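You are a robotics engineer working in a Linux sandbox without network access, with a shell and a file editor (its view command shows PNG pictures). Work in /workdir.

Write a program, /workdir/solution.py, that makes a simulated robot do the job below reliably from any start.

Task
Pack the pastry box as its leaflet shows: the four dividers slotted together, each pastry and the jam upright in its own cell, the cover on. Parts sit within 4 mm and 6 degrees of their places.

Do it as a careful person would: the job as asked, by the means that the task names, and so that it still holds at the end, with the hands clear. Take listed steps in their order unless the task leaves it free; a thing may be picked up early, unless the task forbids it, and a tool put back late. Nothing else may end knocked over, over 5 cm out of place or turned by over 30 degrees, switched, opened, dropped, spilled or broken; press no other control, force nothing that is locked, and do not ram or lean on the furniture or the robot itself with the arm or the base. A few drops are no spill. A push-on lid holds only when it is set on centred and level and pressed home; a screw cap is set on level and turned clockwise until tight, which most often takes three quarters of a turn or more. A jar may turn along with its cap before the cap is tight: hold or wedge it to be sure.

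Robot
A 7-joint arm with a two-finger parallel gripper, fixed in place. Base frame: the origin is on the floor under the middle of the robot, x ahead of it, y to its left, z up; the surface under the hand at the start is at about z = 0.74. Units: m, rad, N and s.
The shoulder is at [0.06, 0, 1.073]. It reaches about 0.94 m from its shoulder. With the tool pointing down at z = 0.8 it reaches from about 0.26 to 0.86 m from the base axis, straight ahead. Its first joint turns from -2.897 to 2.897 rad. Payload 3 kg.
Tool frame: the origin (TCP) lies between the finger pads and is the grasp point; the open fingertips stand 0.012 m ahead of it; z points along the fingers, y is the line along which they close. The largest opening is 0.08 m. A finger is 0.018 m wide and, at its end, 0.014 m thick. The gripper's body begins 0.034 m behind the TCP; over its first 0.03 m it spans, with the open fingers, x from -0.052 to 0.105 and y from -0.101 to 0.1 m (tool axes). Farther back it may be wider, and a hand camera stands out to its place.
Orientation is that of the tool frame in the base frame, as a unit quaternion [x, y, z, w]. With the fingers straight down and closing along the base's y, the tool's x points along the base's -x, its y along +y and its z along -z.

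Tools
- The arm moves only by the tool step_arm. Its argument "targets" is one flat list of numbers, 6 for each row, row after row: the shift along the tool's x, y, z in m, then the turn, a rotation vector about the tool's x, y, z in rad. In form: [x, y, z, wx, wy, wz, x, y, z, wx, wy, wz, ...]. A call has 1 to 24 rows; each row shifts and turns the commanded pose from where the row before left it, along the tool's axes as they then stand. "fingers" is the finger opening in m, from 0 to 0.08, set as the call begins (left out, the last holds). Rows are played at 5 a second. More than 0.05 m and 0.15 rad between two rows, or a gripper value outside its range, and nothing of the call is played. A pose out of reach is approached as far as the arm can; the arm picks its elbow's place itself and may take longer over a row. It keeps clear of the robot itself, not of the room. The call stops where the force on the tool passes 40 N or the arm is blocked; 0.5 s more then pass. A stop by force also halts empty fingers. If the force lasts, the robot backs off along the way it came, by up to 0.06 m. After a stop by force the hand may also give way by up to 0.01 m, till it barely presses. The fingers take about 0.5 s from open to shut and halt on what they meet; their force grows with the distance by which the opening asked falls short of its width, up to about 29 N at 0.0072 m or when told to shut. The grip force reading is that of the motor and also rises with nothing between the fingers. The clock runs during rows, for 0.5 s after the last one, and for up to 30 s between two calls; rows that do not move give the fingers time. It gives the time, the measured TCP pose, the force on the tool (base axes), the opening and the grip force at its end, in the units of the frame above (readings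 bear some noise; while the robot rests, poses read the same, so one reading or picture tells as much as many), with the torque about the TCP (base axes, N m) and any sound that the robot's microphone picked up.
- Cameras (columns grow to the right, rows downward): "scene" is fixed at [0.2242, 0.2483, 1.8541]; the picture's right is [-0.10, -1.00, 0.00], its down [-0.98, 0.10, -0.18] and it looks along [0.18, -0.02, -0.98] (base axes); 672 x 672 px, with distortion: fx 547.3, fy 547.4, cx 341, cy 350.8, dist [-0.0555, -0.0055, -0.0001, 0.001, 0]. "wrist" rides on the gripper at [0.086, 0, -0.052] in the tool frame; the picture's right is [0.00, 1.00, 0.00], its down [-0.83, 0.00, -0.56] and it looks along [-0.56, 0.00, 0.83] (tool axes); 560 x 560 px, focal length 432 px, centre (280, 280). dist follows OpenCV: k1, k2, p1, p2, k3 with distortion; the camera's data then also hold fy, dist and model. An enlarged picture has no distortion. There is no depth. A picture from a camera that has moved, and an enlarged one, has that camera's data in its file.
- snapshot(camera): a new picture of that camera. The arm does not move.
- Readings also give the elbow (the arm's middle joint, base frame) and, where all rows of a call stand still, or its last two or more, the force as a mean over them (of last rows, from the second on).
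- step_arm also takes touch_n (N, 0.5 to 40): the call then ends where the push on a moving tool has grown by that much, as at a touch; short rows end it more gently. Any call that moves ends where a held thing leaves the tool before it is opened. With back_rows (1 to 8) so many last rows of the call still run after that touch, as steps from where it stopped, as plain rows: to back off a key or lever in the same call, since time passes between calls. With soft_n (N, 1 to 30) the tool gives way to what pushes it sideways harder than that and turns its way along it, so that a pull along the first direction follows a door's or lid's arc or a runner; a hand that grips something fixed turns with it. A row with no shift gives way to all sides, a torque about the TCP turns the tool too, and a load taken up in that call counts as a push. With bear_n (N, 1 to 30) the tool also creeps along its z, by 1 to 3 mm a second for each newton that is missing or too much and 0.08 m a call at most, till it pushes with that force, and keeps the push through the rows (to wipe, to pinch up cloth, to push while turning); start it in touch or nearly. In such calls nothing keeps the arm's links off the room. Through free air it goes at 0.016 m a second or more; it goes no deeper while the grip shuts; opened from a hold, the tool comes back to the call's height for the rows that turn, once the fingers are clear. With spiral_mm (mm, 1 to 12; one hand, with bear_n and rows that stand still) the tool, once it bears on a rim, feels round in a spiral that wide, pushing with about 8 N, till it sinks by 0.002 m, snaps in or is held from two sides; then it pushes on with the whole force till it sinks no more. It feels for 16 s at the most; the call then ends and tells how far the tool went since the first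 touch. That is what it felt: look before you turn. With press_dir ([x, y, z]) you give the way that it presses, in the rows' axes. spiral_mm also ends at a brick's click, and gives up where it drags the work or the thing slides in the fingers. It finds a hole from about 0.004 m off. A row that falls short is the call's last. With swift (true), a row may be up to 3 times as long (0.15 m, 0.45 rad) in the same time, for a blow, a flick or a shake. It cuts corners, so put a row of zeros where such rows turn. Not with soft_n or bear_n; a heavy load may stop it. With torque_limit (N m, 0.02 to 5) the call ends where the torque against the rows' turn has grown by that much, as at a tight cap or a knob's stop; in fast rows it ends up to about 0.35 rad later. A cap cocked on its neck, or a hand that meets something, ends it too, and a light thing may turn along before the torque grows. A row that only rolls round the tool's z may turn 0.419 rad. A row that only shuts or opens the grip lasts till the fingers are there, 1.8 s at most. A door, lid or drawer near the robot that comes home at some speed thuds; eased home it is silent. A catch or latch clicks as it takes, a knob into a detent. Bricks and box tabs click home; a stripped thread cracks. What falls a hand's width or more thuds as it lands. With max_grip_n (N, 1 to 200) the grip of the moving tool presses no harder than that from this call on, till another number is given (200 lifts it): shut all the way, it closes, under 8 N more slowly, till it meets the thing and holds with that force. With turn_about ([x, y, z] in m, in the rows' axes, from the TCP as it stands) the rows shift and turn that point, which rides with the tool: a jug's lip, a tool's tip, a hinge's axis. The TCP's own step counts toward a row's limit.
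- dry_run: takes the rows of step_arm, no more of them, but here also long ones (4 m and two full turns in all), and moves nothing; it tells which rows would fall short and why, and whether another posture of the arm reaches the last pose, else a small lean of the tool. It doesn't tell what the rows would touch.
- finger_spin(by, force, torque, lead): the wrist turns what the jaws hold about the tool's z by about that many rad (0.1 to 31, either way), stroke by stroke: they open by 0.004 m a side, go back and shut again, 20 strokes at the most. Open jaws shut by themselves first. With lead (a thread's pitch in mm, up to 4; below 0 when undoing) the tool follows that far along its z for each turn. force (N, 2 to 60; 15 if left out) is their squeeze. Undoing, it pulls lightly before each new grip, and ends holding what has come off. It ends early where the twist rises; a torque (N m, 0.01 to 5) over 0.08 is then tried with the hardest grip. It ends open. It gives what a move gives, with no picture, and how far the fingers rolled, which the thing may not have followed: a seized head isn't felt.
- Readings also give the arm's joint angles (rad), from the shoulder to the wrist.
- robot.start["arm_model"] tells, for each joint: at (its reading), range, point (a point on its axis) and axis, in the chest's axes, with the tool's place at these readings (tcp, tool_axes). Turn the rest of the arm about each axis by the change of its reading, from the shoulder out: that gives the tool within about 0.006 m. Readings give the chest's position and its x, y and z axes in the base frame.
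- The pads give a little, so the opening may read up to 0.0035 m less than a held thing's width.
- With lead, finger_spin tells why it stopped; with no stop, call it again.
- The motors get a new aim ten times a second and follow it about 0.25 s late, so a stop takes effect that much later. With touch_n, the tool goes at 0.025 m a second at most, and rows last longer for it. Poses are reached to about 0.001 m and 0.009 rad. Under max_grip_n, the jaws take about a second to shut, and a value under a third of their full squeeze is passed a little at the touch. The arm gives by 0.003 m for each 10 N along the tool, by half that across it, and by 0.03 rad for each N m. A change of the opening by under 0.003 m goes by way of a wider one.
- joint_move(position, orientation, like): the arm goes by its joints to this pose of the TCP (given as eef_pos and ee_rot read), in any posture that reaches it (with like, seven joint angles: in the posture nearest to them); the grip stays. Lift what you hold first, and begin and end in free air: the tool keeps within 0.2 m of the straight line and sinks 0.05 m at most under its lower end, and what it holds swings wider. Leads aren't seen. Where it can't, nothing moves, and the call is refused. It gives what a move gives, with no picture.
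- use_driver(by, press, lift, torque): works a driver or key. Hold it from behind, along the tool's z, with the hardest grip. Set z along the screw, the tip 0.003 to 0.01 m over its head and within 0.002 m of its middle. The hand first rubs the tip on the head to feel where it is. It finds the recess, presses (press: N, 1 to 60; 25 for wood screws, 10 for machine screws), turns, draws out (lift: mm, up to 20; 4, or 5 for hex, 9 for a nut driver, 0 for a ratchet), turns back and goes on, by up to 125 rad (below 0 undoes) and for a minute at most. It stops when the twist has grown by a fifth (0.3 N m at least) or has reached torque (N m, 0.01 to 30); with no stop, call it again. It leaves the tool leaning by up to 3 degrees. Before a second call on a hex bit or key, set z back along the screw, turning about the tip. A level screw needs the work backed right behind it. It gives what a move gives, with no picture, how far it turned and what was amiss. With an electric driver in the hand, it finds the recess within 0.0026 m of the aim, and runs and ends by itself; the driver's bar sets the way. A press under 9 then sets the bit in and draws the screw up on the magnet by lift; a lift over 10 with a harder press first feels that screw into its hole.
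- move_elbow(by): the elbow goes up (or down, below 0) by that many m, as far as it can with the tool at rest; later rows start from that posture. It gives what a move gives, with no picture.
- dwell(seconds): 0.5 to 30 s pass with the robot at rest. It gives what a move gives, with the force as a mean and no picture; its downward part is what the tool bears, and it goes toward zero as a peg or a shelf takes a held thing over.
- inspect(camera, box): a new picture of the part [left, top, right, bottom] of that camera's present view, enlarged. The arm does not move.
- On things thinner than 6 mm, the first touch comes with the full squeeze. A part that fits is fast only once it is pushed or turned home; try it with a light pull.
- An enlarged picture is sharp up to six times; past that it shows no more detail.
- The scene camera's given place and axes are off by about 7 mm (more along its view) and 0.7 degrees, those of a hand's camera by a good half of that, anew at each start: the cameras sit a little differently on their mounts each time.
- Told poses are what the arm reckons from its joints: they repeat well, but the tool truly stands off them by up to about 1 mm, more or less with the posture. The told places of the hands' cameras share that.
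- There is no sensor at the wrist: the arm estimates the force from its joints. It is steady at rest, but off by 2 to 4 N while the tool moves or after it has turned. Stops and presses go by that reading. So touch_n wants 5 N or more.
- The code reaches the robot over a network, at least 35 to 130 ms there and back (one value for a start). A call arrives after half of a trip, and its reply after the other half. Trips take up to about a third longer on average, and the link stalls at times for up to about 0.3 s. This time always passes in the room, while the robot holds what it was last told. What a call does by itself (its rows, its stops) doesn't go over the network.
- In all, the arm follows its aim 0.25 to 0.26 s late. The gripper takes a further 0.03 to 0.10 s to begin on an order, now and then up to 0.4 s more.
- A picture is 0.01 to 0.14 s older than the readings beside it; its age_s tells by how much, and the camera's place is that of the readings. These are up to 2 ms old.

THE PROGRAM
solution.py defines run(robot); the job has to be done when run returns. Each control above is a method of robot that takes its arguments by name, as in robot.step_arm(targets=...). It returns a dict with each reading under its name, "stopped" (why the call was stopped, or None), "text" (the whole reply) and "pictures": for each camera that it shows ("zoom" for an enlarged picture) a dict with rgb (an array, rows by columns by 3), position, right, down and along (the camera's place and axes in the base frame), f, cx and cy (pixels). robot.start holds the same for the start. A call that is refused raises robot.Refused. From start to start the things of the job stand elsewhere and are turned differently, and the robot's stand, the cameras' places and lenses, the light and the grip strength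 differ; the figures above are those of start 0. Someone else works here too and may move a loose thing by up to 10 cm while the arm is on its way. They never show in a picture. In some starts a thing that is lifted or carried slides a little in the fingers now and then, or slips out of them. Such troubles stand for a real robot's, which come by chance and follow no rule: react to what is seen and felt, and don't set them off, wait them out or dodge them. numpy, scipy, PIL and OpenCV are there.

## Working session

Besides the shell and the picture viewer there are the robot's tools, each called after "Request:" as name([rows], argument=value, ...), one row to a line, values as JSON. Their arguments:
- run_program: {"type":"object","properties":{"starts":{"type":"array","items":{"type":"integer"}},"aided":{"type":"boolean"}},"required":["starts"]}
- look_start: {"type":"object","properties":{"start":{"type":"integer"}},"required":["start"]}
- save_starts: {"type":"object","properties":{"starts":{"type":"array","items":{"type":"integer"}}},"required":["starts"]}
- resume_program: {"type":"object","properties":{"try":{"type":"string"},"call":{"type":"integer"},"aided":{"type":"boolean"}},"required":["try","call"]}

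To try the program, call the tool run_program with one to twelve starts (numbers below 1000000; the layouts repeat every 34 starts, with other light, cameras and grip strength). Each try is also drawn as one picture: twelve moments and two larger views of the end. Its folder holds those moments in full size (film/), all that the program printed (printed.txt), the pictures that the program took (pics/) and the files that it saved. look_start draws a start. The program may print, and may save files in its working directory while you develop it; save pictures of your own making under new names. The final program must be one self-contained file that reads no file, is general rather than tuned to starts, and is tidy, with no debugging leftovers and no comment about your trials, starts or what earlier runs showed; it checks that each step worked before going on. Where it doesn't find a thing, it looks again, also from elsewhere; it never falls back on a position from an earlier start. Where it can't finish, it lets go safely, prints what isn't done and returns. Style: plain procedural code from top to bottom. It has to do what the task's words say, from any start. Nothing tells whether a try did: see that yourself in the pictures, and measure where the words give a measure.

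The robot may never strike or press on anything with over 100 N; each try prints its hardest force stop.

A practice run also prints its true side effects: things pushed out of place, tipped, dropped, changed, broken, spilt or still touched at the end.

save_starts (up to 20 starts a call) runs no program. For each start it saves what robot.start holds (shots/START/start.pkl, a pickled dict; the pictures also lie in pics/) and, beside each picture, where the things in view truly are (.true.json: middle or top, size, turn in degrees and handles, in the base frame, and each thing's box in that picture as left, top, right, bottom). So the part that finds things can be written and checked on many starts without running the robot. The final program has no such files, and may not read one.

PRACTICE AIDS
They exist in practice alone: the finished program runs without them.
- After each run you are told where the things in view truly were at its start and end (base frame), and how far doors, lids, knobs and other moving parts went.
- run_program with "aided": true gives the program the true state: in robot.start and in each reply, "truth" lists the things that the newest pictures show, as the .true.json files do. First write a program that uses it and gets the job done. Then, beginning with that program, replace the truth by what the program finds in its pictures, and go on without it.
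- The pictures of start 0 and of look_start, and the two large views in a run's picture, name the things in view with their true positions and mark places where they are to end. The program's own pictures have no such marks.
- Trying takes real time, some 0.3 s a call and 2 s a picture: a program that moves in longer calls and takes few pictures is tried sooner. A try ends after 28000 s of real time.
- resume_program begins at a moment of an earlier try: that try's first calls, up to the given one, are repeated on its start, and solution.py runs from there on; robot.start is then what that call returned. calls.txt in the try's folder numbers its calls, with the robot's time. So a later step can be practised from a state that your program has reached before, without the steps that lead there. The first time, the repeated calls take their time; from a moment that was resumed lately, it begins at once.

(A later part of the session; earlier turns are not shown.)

View /workdir/view/a.png

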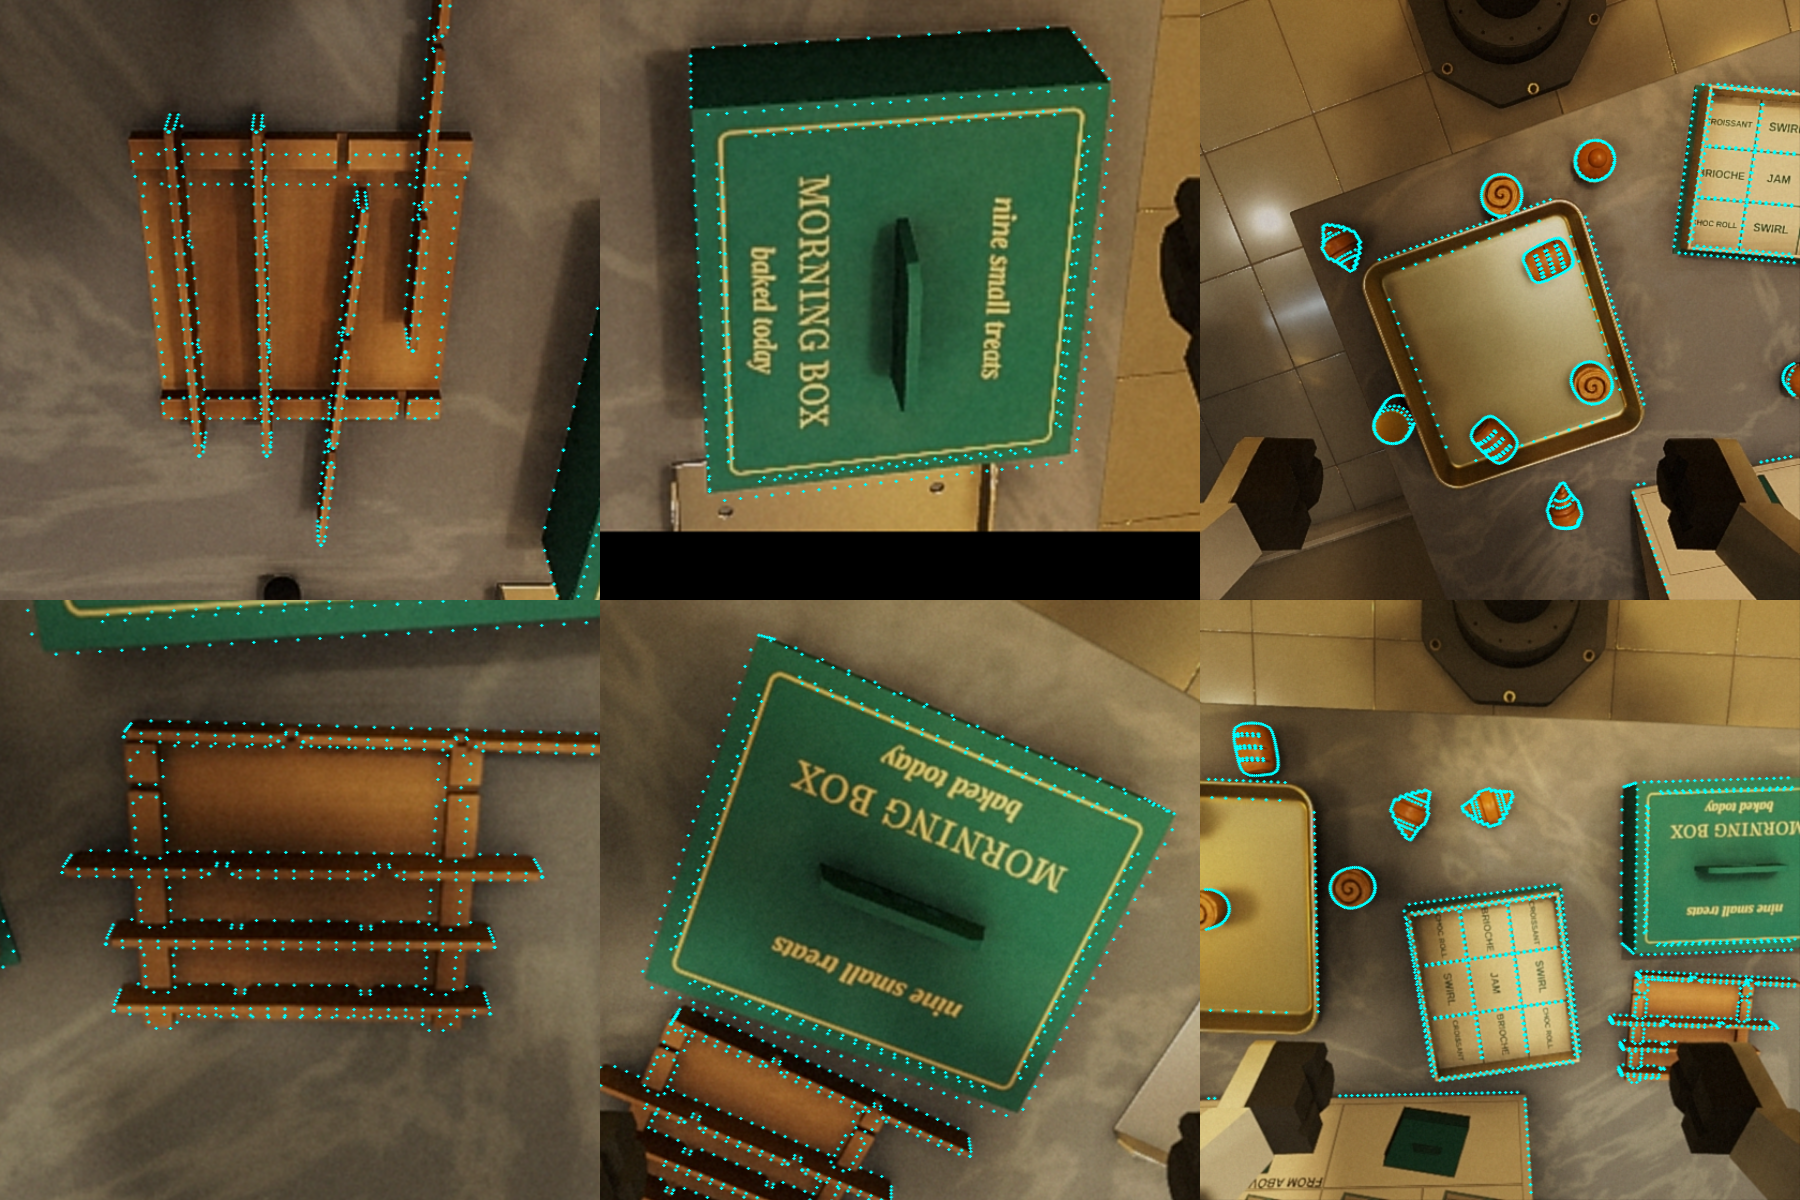

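```bash
cd /workdir; wc -l src/*.py dev/*.py; cat src/p1_geometry.py src/p2_models.py
```

```text
   77 src/p1_geometry.py
  244 src/p2_models.py
  222 src/p3_vision.py
   60 dev/cal1.py
   31 dev/e2.py
   52 dev/e3.py
   44 dev/e4.py
   36 dev/e5.py
   33 dev/e6.py
   57 dev/explib.py
   48 dev/lab.py
   13 dev/mont.py
    7 dev/truth.py
   22 dev/vis0.py
  946 total
"""Packs the pastry box: long dividers, short dividers, three rows of pastries, cover.

Everything is found with the hand camera, by fitting models of the things to the edges in its
pictures. Lengths are in metres, but the models' tables are written in millimetres.
"""
import itertools
from types import SimpleNamespace

import cv2
import numpy as np
from scipy import fft, ndimage
from scipy.spatial.transform import Rotation

MM = 0.001
X, Y, Z = np.eye(3)


# ---------------------------------------------------------------- geometry

def turn(vector):
    return Rotation.from_rotvec(vector).as_matrix()


def turn_of(axes):
    return Rotation.from_matrix(axes).as_rotvec()


def pose(place=(0, 0, 0), axes=np.eye(3)):
    matrix = np.eye(4)
    matrix[:3, :3], matrix[:3, 3] = axes, place
    return matrix


def inverse(frame):
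    return pose(-frame[:3, :3].T @ frame[:3, 3], frame[:3, :3].T)


def apply(frame, points):
    return np.asarray(points) @ frame[:3, :3].T + frame[:3, 3]


def shifted(frame, shift):
    return pose(frame[:3, 3] + shift, frame[:3, :3])


def unit(vectors):
    return vectors / np.maximum(np.linalg.norm(vectors, axis=-1, keepdims=True), 1e-12)


def wrap(angle, period=2 * np.pi):
    return (angle + period / 2) % period - period / 2


def bearing(vector):
    return np.arctan2(vector[1], vector[0])


def level(angle):
    return np.array([np.cos(angle), np.sin(angle), 0.0])


def apart(a, b):
    """Distance and angle between two poses."""
    return np.linalg.norm(a[:3, 3] - b[:3, 3]), np.linalg.norm(turn_of(a[:3, :3].T @ b[:3, :3]))


def spread(a, b):
    """Distance between two poses as seen from above."""
    return np.linalg.norm(a[:2, 3] - b[:2, 3])


def swing(a, b):
    """The shortest turn that takes direction a to direction b."""
    axis = np.cross(a, b)
    return turn(unit(axis) * np.arctan2(np.linalg.norm(axis), a @ b))


# ---------------------------------------------------------------- models of the things

# How brightness, redness and yellowness change across an edge, from the thing outward:
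# three weights for the signed changes, three for changes either way.
GREEN, BRIGHT, DARK, BAKED, PLAIN = range(5)
CONTRASTS = np.array([[0.2, 1.0, 0.0, 0.0, 0.0, 0.0],
                      [-1.0, 0.0, 0.0, 0.0, 0.0, 0.0],
                      [1.0, 0.0, 0.0, 0.0, 0.0, 0.0],
                      [0.0, -1.0, -0.15, 0.3, 0.0, 0.0],
                      [0.0, 0.0, 0.0, 0.8, 0.8, 0.1]], np.float32)
IS_GREEN, IS_BROWN, IS_PALE = range(3)

FLOOR = 3 * MM
RIM = 25 * MM
CELL = np.array([63, 53, 0]) * MM
DIVIDERS = ("long divider", "short divider")
PASTRIES = ("croissant", "swirl", "chocolate roll", "brioche", "jam")
ROWS = (("croissant", "swirl", "chocolate roll"),
        ("brioche", "jam", "brioche"),
        ("chocolate roll", "swirl", "croissant"))


def edge(a, b, out, contrast, step=7):
    """Rows of (point, tangent, outward direction, contrast) along a straight edge."""
    a, b = np.array(a, float), np.array(b, float)
    count = max(1, round(np.linalg.norm(b - a) / step))
    return [np.r_[(a + (b - a) * (i + 0.5) / count) * MM, unit(b - a), out, contrast]
            for i in range(count)]


def outline(x, y, z, contrast, corner=0, side=1, step=7):
    """The four edges of a level rectangle with these half sizes."""
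    rows = []
    for s in (-1, 1):
        rows += edge((s * x, corner - y, z), (s * x, y - corner, z), side * s * X, contrast, step)
        rows += edge((corner - x, s * y, z), (x - corner, s * y, z), side * s * Y, contrast, step)
    return rows


def curve(points, contrast, side=1):
    """Edge rows along a chain of points; outward is to its right, seen from above."""
    points = np.array(points, float)
    return [edge(a, b, side * unit(np.cross(b - a, Z)), contrast, 1e3)[0]
            for a, b in zip(points, points[1:])]


def ring(radius, z, count=32):
    return [radius * level(a) + z * Z for a in np.linspace(0, 2 * np.pi, count + 1)]


def slice_across(x, middle, width, height):
    """A cross section of a rolled pastry: round above, flattened below."""
    angles = np.linspace(0, 2 * np.pi, 24, endpoint=False)
    rise = np.where(np.sin(angles) > 0, 0.62, 0.48) * np.sin(angles)
    return np.c_[np.full(24, x), middle + width * np.cos(angles), height * np.maximum(0.38 + rise, 0)]


def patch(xs, ys, z, colour, weight):
    """Rows of (point, colour, weight) over an area that has this colour, or lacks it."""
    return [(x * MM, y * MM, z * MM, colour, weight / (len(xs) * len(ys))) for x in xs for y in ys]


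def model(blocks, edges=(), patches=(), lumps=(), rests=(np.eye(4),), period=np.pi, slack=0.4):
    """Blocks (middle, half size) fill a thing's room; lumps are convex pieces of its outline."""
    blocks = np.array(blocks, float) * MM
    return SimpleNamespace(blocks=blocks, edges=np.array(edges).reshape(-1, 10),
                           patches=np.array(patches).reshape(-1, 5),
                           lumps=[(np.vstack(points) * MM, contrast) for points, contrast in lumps],
                           rests=rests, period=period, slack=slack * MM,
                           size=np.max(np.abs(blocks[:, :2]) + blocks[:, 3:5]))


def box_model():
    edges = outline(96, 81, 24.5, BRIGHT, 3) + outline(93, 78, 24.5, BRIGHT, 3, -1)
    edges += outline(102, 87, 1.8, GREEN, 3)
    blocks = [(0, 0, 1, 102, 87, 1)]
    for s in (-1, 1):
        blocks += [(s * 94.5, 0, 12.2, 1.5, 81, 12.2), (0, s * 79.5, 12.2, 96, 1.5, 12.2)]
        for e in (-1, 1):
            edges += edge((s * 31.5 + e * 0.8, -76, 3), (s * 31.5 + e * 0.8, 76, 3), e * X, DARK)
            edges += edge((-90, s * 26.5 + e * 0.8, 3), (90, s * 26.5 + e * 0.8, 3), e * Y, DARK)
    patches = patch((-63, 0, 63), (-67, -39, -13, 13, 39, 67), 3, IS_PALE, 0.3)
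    return model(blocks, edges, patches)


def cover_model():
    edges = outline(100, 85, 53, GREEN, 3) + outline(100, 85, 0, GREEN, 3, step=14)
    edges += outline(91, 76, 53, BRIGHT, 10) + outline(89, 74, 53, BRIGHT, 10, -1)
    for x, y in itertools.product((-100, 100), (-85, 85)):
        edges += edge((x, y, 3), (x, y, 50), (x / 100, y / 85, 0), GREEN)
    patches = patch((-75, -45, 45, 75), (-62, -15, 15, 62), 53, IS_GREEN, 0.6)
    return model([(0, 0, 26.5, 100, 85, 26.5), (0, 0, 65.5, 35, 2.5, 12.5)], edges, patches)


def pan_model():
    edges = outline(122, 135, 23.5, PLAIN, 25) + outline(118, 131, 24, BRIGHT, 25, -1)
    edges += outline(105, 118, 2, PLAIN, 20, step=14)
    blocks = []
    for s in (-1, 1):
        blocks += [(s * 119.5, 0, 23, 2.5, 120, 2), (0, s * 132.5, 23, 107, 2.5, 2),
                   (s * 115, 0, 17, 3, 122, 4), (0, s * 128, 17, 109, 3, 4),
                   (s * 110, 0, 7, 4, 120, 7), (0, s * 123, 7, 107, 4, 7)]
        blocks += [(s * 111.5, e * 124.5, 18, 5.5, 5.5, 7) for e in (-1, 1)]
    return model(blocks, edges, slack=0.8)


def rack_model():
    edges, blocks = [], [(0, 0, 1, 64, 60, 1)]
    for s in (-1, 1):
        edges += edge((-52, s * 60, 2), (52, s * 60, 2), s * Y, BAKED)
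        for low, high in ((-60, -47.5), (-42.5, -17.5), (-12.5, 12.5), (17.5, 42.5), (47.5, 60)):
            blocks.append((s * 58, (low + high) / 2, 6, 6, (high - low) / 2, 6))
            edges += edge((s * 64, low, 12), (s * 64, high, 12), s * X, PLAIN, 5)
            edges += edge((s * 52, low, 12), (s * 52, high, 12), -s * X, PLAIN, 5)
            edges += edge((s * 52, low, 12), (s * 64, low, 12), -Y, PLAIN)
            edges += edge((s * 52, high, 12), (s * 64, high, 12), Y, PLAIN)
    patches = patch((-58, -20, 20, 58), (-54, -30, 0, 30, 54), 2, IS_BROWN, 0.7)
    patches += patch((-40, 0, 40), (-68, 68), 2, IS_BROWN, -0.2)
    patches += patch((-73, 73), (-30, 0, 30), 2, IS_BROWN, -0.2)
    return model(blocks, edges, patches, slack=0.6)


def leaflet_model():
    """The board's own frame: the middle of its foot, with y running up its face."""
    edges = edge((-205, 0, 0), (205, 0, 0), -Y, BRIGHT)
    for s in (-1, 1):
        edges += edge((s * 210, 5, 0), (s * 210, 290, 0), s * X, BRIGHT)
    patches = patch((-190, -160, -20, 20, 170, 190), (15, 30), 0, IS_PALE, 0.3)
    patches += patch((-115, -100, -85, 80, 100, 120), (35, 50), 0, IS_GREEN, 0.6)
    patches += patch((-180, -20, 20, 180), (35, 50), 0, IS_GREEN, -0.6)
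    return model([(0, 155, -12, 210, 155, 12)], edges, patches,
                 rests=[pose(axes=turn(np.radians(60) * X))], period=2 * np.pi, slack=0.8)


def divider_model(half, slot, slotted):
    """Its frame is at its middle, upright as in the box; slotted is +1 for slots that open upward."""
    edges = []
    for s, e in itertools.product((-1, 1), (-1, 1)):
        spans = [(3 - half, half - 3)]
        if e == slotted:
            spans = [(3 - half, -slot - 4), (4 - slot, slot - 4), (slot + 4, half - 3)]
        for low, high in spans:
            edges += edge((low, s * 1.5, e * 10), (high, s * 1.5, e * 10), s * Y + e * Z, PLAIN)
        edges += edge((e * half, s * 1.5, -6), (e * half, s * 1.5, 9), e * X + s * Y, PLAIN, 3)
        for side in (-1, 1):
            x = e * slot + side * 2
            edges += edge((x, s * 1.5, slotted), (x, s * 1.5, slotted * 7), s * Y - side * X, PLAIN, 3)
    for e in (-1, 1):
        edges += 3 * edge((e * half, -1.5, 10), (e * half, 1.5, 10), e * X + Z, PLAIN)
        if slotted > 0:
            for side in (-1, 1):
                x = e * slot + side * 4.5
                edges += 2 * edge((x, -1.5, 10), (x, 1.5, 10), Z - side * X, PLAIN)
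    patches = patch(np.linspace(3 - half, half - 3, 16), [0], 9, IS_BROWN, 0.6)
    patches += patch((-half - 12, -half - 6, half + 6, half + 12), [0], 9, IS_BROWN, -0.15)
    rests = [pose(10 * MM * Z), pose(1.5 * MM * Z, turn(np.pi / 2 * X)), pose(10 * MM * Z, turn(np.pi * X))]
    return model([(0, 0, 0, half, 1.5, 10)], edges, patches, rests=rests)


def resting(lumps, *turns):
    """The poses in which these lumps lie on a level surface after each of the turns."""
    points = np.vstack([np.vstack(points) for points, _ in lumps]) * MM
    middle = np.array([0, 0, points[:, 2].max() / 2])
    rests = []
    for vector in [np.zeros(3), *turns]:
        axes = turn(vector)
        rests.append(pose(np.r_[-(axes @ middle)[:2], -(points @ axes[2]).min()], axes))
    return rests


def croissant_model():
    bands = ((0, 6.5, 0, 18.7), (6.5, 11.5, 0.5, 15.4), (11.5, 16, 1.4, 12.3),
             (16, 20, 3.1, 9.3), (20, 24, 5, 6.2), (24, 27.3, 7, 3.3))
    lumps, edges = [], []
    for (near, far, middle, width), s in itertools.product(bands, (-1, 1)):
        lumps.append(([slice_across(s * x, middle, width, 1.71 * width) for x in (near, far)], BAKED))
        if 0 < near < 20:
            edges += curve(slice_across(s * near, middle, width + 0.6, 1.71 * width + 0.6)[1:12], PLAIN)
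    blocks = [(0, 0, 12, 7, 17, 12), (0, 0, 15, 7, 10, 15), (0, 1, 9, 16, 11, 9), (0, 5, 4, 25, 5, 4)]
    return model(blocks, edges, lumps=lumps, rests=resting(lumps, np.pi * Y, -1.9 * X, 1.9 * X),
                 period=2 * np.pi, slack=0.9)


def roll_model():
    sections = ((0, 1), (10, 0.99), (17, 0.94), (21, 0.85), (23.7, 0.62))
    lumps = [([slice_across(s * x, 0, 18.8 * k, 31 * k) + 13 * (1 - k) * Z
               for x, k in sections for s in (-1, 1)], BAKED)]
    edges = []
    for x, side in itertools.product((-11.7, 0, 11.7), (-1, 1)):
        stripe = slice_across(x + side * 1.0, 0, 19.1, 31.3)[3:10]
        edges += 2 * curve(stripe + 0.1 * stripe[:, 1:2] * X, DARK, -side)
    blocks = [(0, 0, 11, 22, 16.5, 11), (0, 0, 14.5, 20, 9, 14.5)]
    return model(blocks, edges, lumps=lumps, rests=resting(lumps, np.pi * X, np.pi / 2 * Y, np.pi / 2 * X),
                 slack=0.9)


def round_blocks(radius, low, high):
    return [(0, 0, (low + high) / 2, radius * a, radius * b, (high - low) / 2)
            for a, b in ((0.9, 0.44), (0.71, 0.71), (0.44, 0.9))]


def swirl_model():
    lumps = [([ring(r, z) for r, z in ((19, 0), (20.7, 5), (21, 15), (20.3, 26.5), (18, 29))], BAKED)]
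    return model(round_blocks(21, 0, 28), lumps=lumps, rests=resting(lumps, np.pi * X, np.pi / 2 * Y),
                 period=0, slack=0.9)


def brioche_model():
    body = ((16.5, 0), (20.2, 13), (19.6, 17), (17, 21.5), (12.5, 25), (7, 27))
    knob = [ring(9.1 * np.cos(a), 30.8 + 8.2 * np.sin(a), 20) for a in np.linspace(-0.8, 1.4, 7)]
    lumps = [([ring(r, z) for r, z in body], BAKED), (knob, BAKED)]
    edges = curve(ring(19.8, 14.5, 24), BAKED)
    return model(round_blocks(20, 0, 17) + round_blocks(9, 17, 37), edges, lumps=lumps,
                 rests=resting(lumps, 2.2 * Y), period=0, slack=0.9)


def jam_model():
    lumps = [([ring(19, 0), ring(20, 2), ring(20, 30)], PLAIN),
             ([ring(19.5, 33), ring(19.5, 41), ring(18.6, 42)], PLAIN)]
    edges = curve(ring(19, 41.9, 24), PLAIN) + curve(ring(19.6, 33, 24), PLAIN)
    return model(round_blocks(20, 0, 41.5), edges, lumps=lumps,
                 rests=resting(lumps, np.pi * X, np.pi / 2 * Y), period=0, slack=0.7)


MODELS = {"box": box_model(), "cover": cover_model(), "pan": pan_model(), "rack": rack_model(),
          "leaflet": leaflet_model(),
          "long divider": divider_model(92, 31.5, 1), "short divider": divider_model(77, 26.5, -1),
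          "croissant": croissant_model(), "chocolate roll": roll_model(), "swirl": swirl_model(),
          "brioche": brioche_model(), "jam": jam_model()}


def new_thing(kind, where):
    return SimpleNamespace(kind=kind, pose=where, match=0.0, seen=0.0)


def finger_blocks(gap):
    blocks = []
    for s in (-1, 1):
        blocks += [(0, s * (gap / 2 + 7 * MM), 1.5 * MM, 9 * MM, 7 * MM, 10.5 * MM),
                   (0, s * (gap / 2 + 12 * MM), -13 * MM, 10 * MM, 8 * MM, 5 * MM),
                   (0, s * (gap / 2 + 17 * MM), -29 * MM, 10.5 * MM, 9.5 * MM, 11 * MM)]
    return np.array(blocks)
```

```bash
cd /workdir; cat src/p3_vision.py; cat dev/lab.py
```

```text
# ---------------------------------------------------------------- fitting models to pictures

MOUNT = pose((0.0864, 0, -0.0519), turn(-0.597 * Y) @ turn(np.pi / 2 * Z))
SLIDING = np.eye(6)[[0, 1, 5]]
FREE = np.eye(6)


def new_view(picture, tcp, gap):
    """A hand-camera picture with the tool pose at which it was taken."""
    told = Rotation.from_matrix(np.array([picture[k] for k in ("right", "down", "along")]).T).as_matrix()
    light = cv2.GaussianBlur(picture["rgb"].astype(np.float32), (0, 0), 0.6) + 8
    red, green, blue = np.log(light).transpose(2, 0, 1)
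    return SimpleNamespace(tool=pose(tcp, told @ MOUNT[:3, :3].T), gap=gap, f=picture["f"],
                           centre=np.array([picture["cx"], picture["cy"]]) - 0.5,
                           maps=np.dstack([(red + green) / 2, red - green, green - blue]))


def eye(job, view):
    return view.tool @ job.mount


def project(job, view, points):
    local = apply(inverse(eye(job, view)), points)
    return view.f * local[..., :2] / np.maximum(local[..., 2:], 1e-4) + view.centre


def sample(view, pixels):
    pixels = np.clip(pixels, -1, 2000).astype(np.float32)
    return cv2.remap(view.maps, pixels[..., 0], pixels[..., 1], cv2.INTER_LINEAR,
                     borderMode=cv2.BORDER_REPLICATE)


def behind(frame, blocks, points, camera):
    """Which points have one of these blocks between them and the camera."""
    start = apply(inverse(frame), points)[:, None] - blocks[:, :3]
    ray = (apply(inverse(frame), camera) - blocks[:, :3]) - start
    ray[np.abs(ray) < 1e-9] = 1e-9
    a, b = (-blocks[:, 3:] - start) / ray, (blocks[:, 3:] - start) / ray
    return (np.maximum(np.minimum(a, b).max(2), 0) < np.minimum(np.maximum(a, b).min(2), 1)).any(1)


def grown(blocks, by):
    return blocks + np.r_[0, 0, 0, by, by, by]


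def in_sight(job, view, points, thing=None):
    """Which points are in the picture and not hidden by the fingers or by other known things."""
    camera = eye(job, view)[:3, 3]
    pixels = project(job, view, points)
    clear = ((pixels > 4) & (pixels < np.array(view.maps.shape[1::-1]) - 5)).all(1)
    if clear.any():
        clear &= ~behind(view.tool, grown(finger_blocks(view.gap), job.doubt), points, camera)
        for other in job.things:
            if other is not thing and (np.linalg.norm(points[:, :2] - other.pose[:2, 3], axis=1).min()
                                       < 1.5 * MODELS[other.kind].size + 0.08):
                clear &= ~behind(other.pose, grown(MODELS[other.kind].blocks, -0.2 * MM), points, camera)
    return clear


def contours(job, thing, view):
    """The outlines of the thing's lumps in a view, as pixel polygons with their points in space."""
    found = []
    for points, contrast in MODELS[thing.kind].lumps:
        points = apply(thing.pose, points)
        pixels = project(job, view, points).astype(np.float32)
        order = cv2.convexHull(pixels, returnPoints=False)[:, 0]
        found.append((pixels[order], points[order], contrast))
    return found


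def visible_edges(job, thing, view):
    """Edge rows of the thing, in the base frame, that the thing itself does not hide."""
    shape, camera = MODELS[thing.kind], eye(job, view)[:3, 3]
    rows = shape.edges.copy()
    rows[:, :3] = apply(thing.pose, rows[:, :3])
    rows[:, 3:9] = (rows[:, 3:9].reshape(-1, 3) @ thing.pose[:3, :3].T).reshape(-1, 6)
    rows = [rows[~behind(thing.pose, grown(shape.blocks, -0.3 * MM), rows[:, :3], camera)]]
    lumps = contours(job, thing, view)
    for polygon, points, contrast in lumps:
        loop = np.vstack([points, points[:1]])
        run = np.r_[0, np.cumsum(np.linalg.norm(np.cross(np.diff(loop, axis=0), unit(points - camera)), axis=1))]
        at = np.arange(0, run[-1], 2 * MM)
        spots, ahead, back = (np.c_[tuple(np.interp((at + d) % run[-1], run, loop[:, k]) for k in range(3))]
                              for d in (0, 0.5 * MM, -0.5 * MM))
        tangent = unit(ahead - back)
        out = unit(np.cross(tangent, spots - camera))
        out *= np.sign(np.sum(out * (spots - points.mean(0)), axis=1, keepdims=True))
        beside = project(job, view, spots + 0.7 * MM * out)
        free = [not any(other is not polygon and cv2.pointPolygonTest(other, tuple(p), False) > 0
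                        for other, _, _ in lumps) for p in beside]
        rows.append(np.c_[spots, tangent, out, np.full(len(at), contrast)][free])
    return np.vstack(rows)


def probe(job, thing, views, reach):
    """Looks across every visible edge of the thing for how strong an edge lies at each offset."""
    offsets = np.linspace(-reach, reach, 41)
    parts, total = [], 0
    for number, view in enumerate(views):
        rows = visible_edges(job, thing, view)
        total += len(rows)
        rays = rows[:, :3] - eye(job, view)[:3, 3]
        across = np.cross(rows[:, 3:6], unit(rays))
        keep = in_sight(job, view, rows[:, :3], thing) & (np.linalg.norm(across, axis=1) > 0.25)
        if not keep.any():
            continue
        rows, across = rows[keep], unit(across[keep])
        across *= np.where(np.sum(across * rows[:, 6:9], axis=1, keepdims=True) < 0, -1, 1)
        grain = np.linalg.norm(rays[keep], axis=1) / view.f
        here = project(job, view, rows[:, :3])
        normal = (project(job, view, rows[:, :3] + MM * across) - here) / MM
        along = (project(job, view, rows[:, :3] + MM * rows[:, 3:6]) - here) * 0.7
        half = np.maximum(grain, max(reach / 16, MODELS[thing.kind].slack / 2))[:, None]
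        change = 0
        for side, slide in itertools.product((-1, 1), (-1, 0, 1)):
            pixels = (here + slide * along)[:, None] + (offsets + side * half)[..., None] * normal[:, None]
            change = change + side * sample(view, pixels) / 3
        weights = CONTRASTS[rows[:, 9].astype(int)][:, None]
        strength = np.sum(np.dstack([change, np.abs(change)]) * weights, axis=2)
        parts.append((rows[:, :3], across, np.maximum(strength, 0), grain, np.full(len(rows), number)))
    if not parts:
        return None
    points, across, strength, grain, source = (np.concatenate(p) for p in zip(*parts))
    return SimpleNamespace(points=points, across=across, strength=strength, offsets=offsets, source=source,
                           noise=np.hypot(0.7 * grain, MODELS[thing.kind].slack), share=len(points) / total)


def peaks(found):
    """Offset and strength of the best edge near each probed point."""
    offsets, strength = found.offsets, found.strength
    best = np.argmax((strength * (1 - 0.6 * (offsets / offsets[-1]) ** 2))[:, 1:-1], axis=1) + 1
    near = np.abs(np.arange(len(offsets)) - best[:, None]) <= 4
    top = strength[np.arange(len(best)), best]
    mass = near * np.maximum(strength - 0.7 * top[:, None], 0) + 1e-9
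    return mass @ offsets / mass.sum(1), top


def solve(slopes, offset, strength, noise, stiffness):
    """Robust least squares for the steps that bring the probed points onto their edges."""
    step = np.zeros(slopes.shape[1])
    for scale in (20, 6, 3, 1.5, 1, 1):
        miss = (offset - slopes @ step) / noise
        weight = strength ** 2 / (strength ** 2 + 0.01) / (1 + (miss / scale) ** 2) ** 2 / noise ** 2
        step = np.linalg.solve(slopes.T @ (slopes * weight[:, None]) + np.diag(stiffness),
                               slopes.T @ (weight * offset))
    return step


def vote(slopes, found):
    """The step, out of a grid of them, that puts the most points on an edge."""
    count, reach = slopes.shape[1], found.offsets[-1]
    ticks = {1: 33, 2: 25, 3: 13, 4: 7}.get(count, 5)
    steps = np.array(list(itertools.product(np.linspace(-1, 1, ticks), repeat=count))) * 0.75 * reach
    worth = ndimage.maximum_filter1d(found.strength / (found.strength + 0.15), 2 * (12 // ticks) + 1, axis=1)
    worth = ndimage.gaussian_filter1d(worth, 1.0, axis=1)
    pick = np.arange(0, len(worth), 1 + len(worth) // 700)
    index = np.clip(np.rint(steps @ slopes[pick].T * (20 / reach) + 20).astype(int), 0, 40)
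    return steps[np.argmax(worth[pick, index].mean(1) - 0.01 * np.sum((steps / reach) ** 2, axis=1))]


def slopes_of(found, origin):
    return np.c_[found.across, np.cross(found.points - origin, found.across)]


def moved(frame, twist, origin):
    axes = turn(twist[3:])
    return pose(origin + twist[:3] + axes @ (frame[:3, 3] - origin), axes @ frame[:3, :3])


def fit(job, thing, views, reach=4 * MM, ways=SLIDING, origin=None):
    """Moves the thing, in the given ways, onto the pictures' edges; notes how well it matches."""
    shape = MODELS[thing.kind]
    if not shape.period and thing.pose[2, 2] ** 2 > 0.99 and ways is SLIDING:
        ways = ways[:2]
    ways = ways * np.repeat([1, 1 / shape.size], 3)
    thing.match = thing.seen = 0.0
    fine = 2
    while fine >= 0:
        least = max(1.5 * MM, 2.5 * shape.slack)
        found = probe(job, thing, views, max(reach, least))
        if found is None or len(found.points) < 10:
            return thing
        centre = thing.pose[:3, 3] if origin is None else origin
        slopes = slopes_of(found, centre) @ ways.T
        if reach > least:
            thing.pose = moved(thing.pose, vote(slopes, found) @ ways, centre)
            reach *= 0.45
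        else:
            if fine and len(ways):
                step = solve(slopes, *peaks(found), found.noise, np.full(len(ways), MM ** -2))
                thing.pose = moved(thing.pose, step @ ways, centre)
            fine -= 1
    offset, strength = peaks(found)
    thing.match = np.mean(np.minimum(strength / 0.12, 1) * np.exp(-0.5 * (offset / found.noise) ** 2))
    thing.seen = found.share
    return thing


def calibrate(job, box, views):
    """Finds how the camera sits on its mount, and the counter's height, from views of the box."""
    for view in views:
        twin = fit(job, new_thing("box", box.pose), [view], 14 * MM)
        view.guess = twin.pose if twin.match > 0.2 else None
    views = [view for view in views if view.guess is not None]
    for reach in (3, 3, 2, 1.5, 1.5):
        slopes, parts = [], []
        for view in views:
            start = view.guess if view.guess is not None else box.pose
            found = probe(job, new_thing("box", start), [view], reach * MM)
            view.guess = None
            lag = np.sum((apply(box.pose @ inverse(start), found.points) - found.points) * found.across, axis=1)
            camera = eye(job, view)
            own = slopes_of(found, camera[:3, 3]).reshape(-1, 3) @ camera[:3, :3]
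            slopes.append(np.c_[slopes_of(found, box.pose[:3, 3])[:, [0, 1, 2, 5]], -own.reshape(-1, 6)])
            offset, strength = peaks(found)
            parts.append((offset - lag, strength, found.noise))
        step = solve(np.vstack(slopes), *(np.concatenate(p) for p in zip(*parts)), np.full(10, 1e4))
        box.pose = moved(box.pose, np.r_[step[:3], 0, 0, step[3]], box.pose[:3, 3])
        job.mount = job.mount @ pose(step[4:7], turn(step[7:]))
    return [fit(job, new_thing("box", box.pose), [view], 0, FREE[:0]).match for view in views]


import glob, pickle, sys, time, os
for _f in sorted(glob.glob('/workdir/src/p*.py')): exec(compile(open(_f).read(),_f,'exec'))
np.set_printoptions(precision=4,suppress=True,linewidth=200)
NAMES={'pastry box':'box','box cover':'cover','pastry pan':'pan','leaflet':'leaflet','long divider':'long divider','short divider':'short divider','mini chocolate roll':'chocolate roll','mini cinnamon swirl':'swirl','mini croissant':'croissant','mini brioche':'brioche','mini jam pot':'jam'}
def true_things(truth):
    out=[]
    for t in truth:
        k=NAMES.get(t['name'])
        if not k: continue
        c=np.array(t['centre']); R=turn(np.radians(t['yaw'])*Z)
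        if k in DIVIDERS:
            P=pose(c,R@turn(np.pi/2*X) if 45<t['tilt']<135 else R)
        elif k=='leaflet': P=pose([c[0],c[1],.74]-R[:,1]*.0965,R)@MODELS[k].rests[0]
        else: P=pose([c[0],c[1],t['foot_top_z'][0]],R)
        out.append(new_thing(k,P))
    return out
def load(path):
    L=pickle.load(open(path,'rb')); V=[]; T=[]
    for l in L:
        for t in l['truth'] or []:
            if not any(t['name']==u['name'] and np.linalg.norm(np.array(t['centre'])-u['centre'])<.003 for u in T): T.append(t)
        if l['tag']=='scene' or l['pic']['position'][2]>1.35: continue
        v=new_view(l['pic'],l['pose'][0],l['gap']); v.tag=l['tag']; v.rgb=l['pic']['rgb']; V.append(v)
    job=SimpleNamespace(mount=MOUNT.copy(),things=[],doubt=.004,table=.74,neutral=0.18)
    return job,V,true_things(T)
def calibrated(path):
    job,V,T=load(path); box=[t for t in T if t.kind=='box'][0]; b=new_thing('box',box.pose.copy())
    job.q=calibrate(job,b,[v for v in V if v.tag=='cal']); job.doubt=.001; job.table=b.pose[2,3]; job.box=b
    return job,V,T
def draw(job,view,things,scale=1,crop=None,size=None,base=None):
    im=(view.rgb if base is None else base)[:,:,::-1].copy(); o=np.zeros(2)
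    if crop is not None:
        c=project(job,view,crop[0][None])[0]; r=crop[1]*view.f/np.linalg.norm(crop[0]-eye(job,view)[:3,3]); scale=size/(2*r); o=c-r
        im=cv2.warpAffine(im,np.array([[scale,0,-o[0]*scale],[0,scale,-o[1]*scale]]),(size,size),flags=cv2.INTER_CUBIC)
    elif scale!=1: im=cv2.warpAffine(im,np.array([[scale,0,0],[0,scale,0.]]),(int(560*scale),)*2,flags=cv2.INTER_LINEAR)
    for t in things:
        rows=visible_edges(job,t,view); ok=in_sight(job,view,rows[:,:3],t)
        for p in (project(job,view,rows[ok,:3])-o)*scale: cv2.circle(im,tuple(np.int32(p*8)),8,(255,255,0),-1,cv2.LINE_AA,3)
    return im
def sheet(path,ims,cols):
    ims=list(ims)
    while len(ims)%cols: ims.append(np.zeros_like(ims[0]))
    cv2.imwrite(path,np.vstack([np.hstack(ims[i:i+cols]) for i in range(0,len(ims),cols)]))
def label(im,s):
    cv2.putText(im,s,(3,13),0,0.45,(255,255,255),1,cv2.LINE_AA); return im
def err(t,u):
    per=MODELS[t.kind].period
    return np.round(np.r_[(t.pose[:3,3]-u.pose[:3,3])*1000,np.degrees(wrap(bearing(t.pose[:3,0])-bearing(u.pose[:3,0]),per)) if per else 0],1)
```

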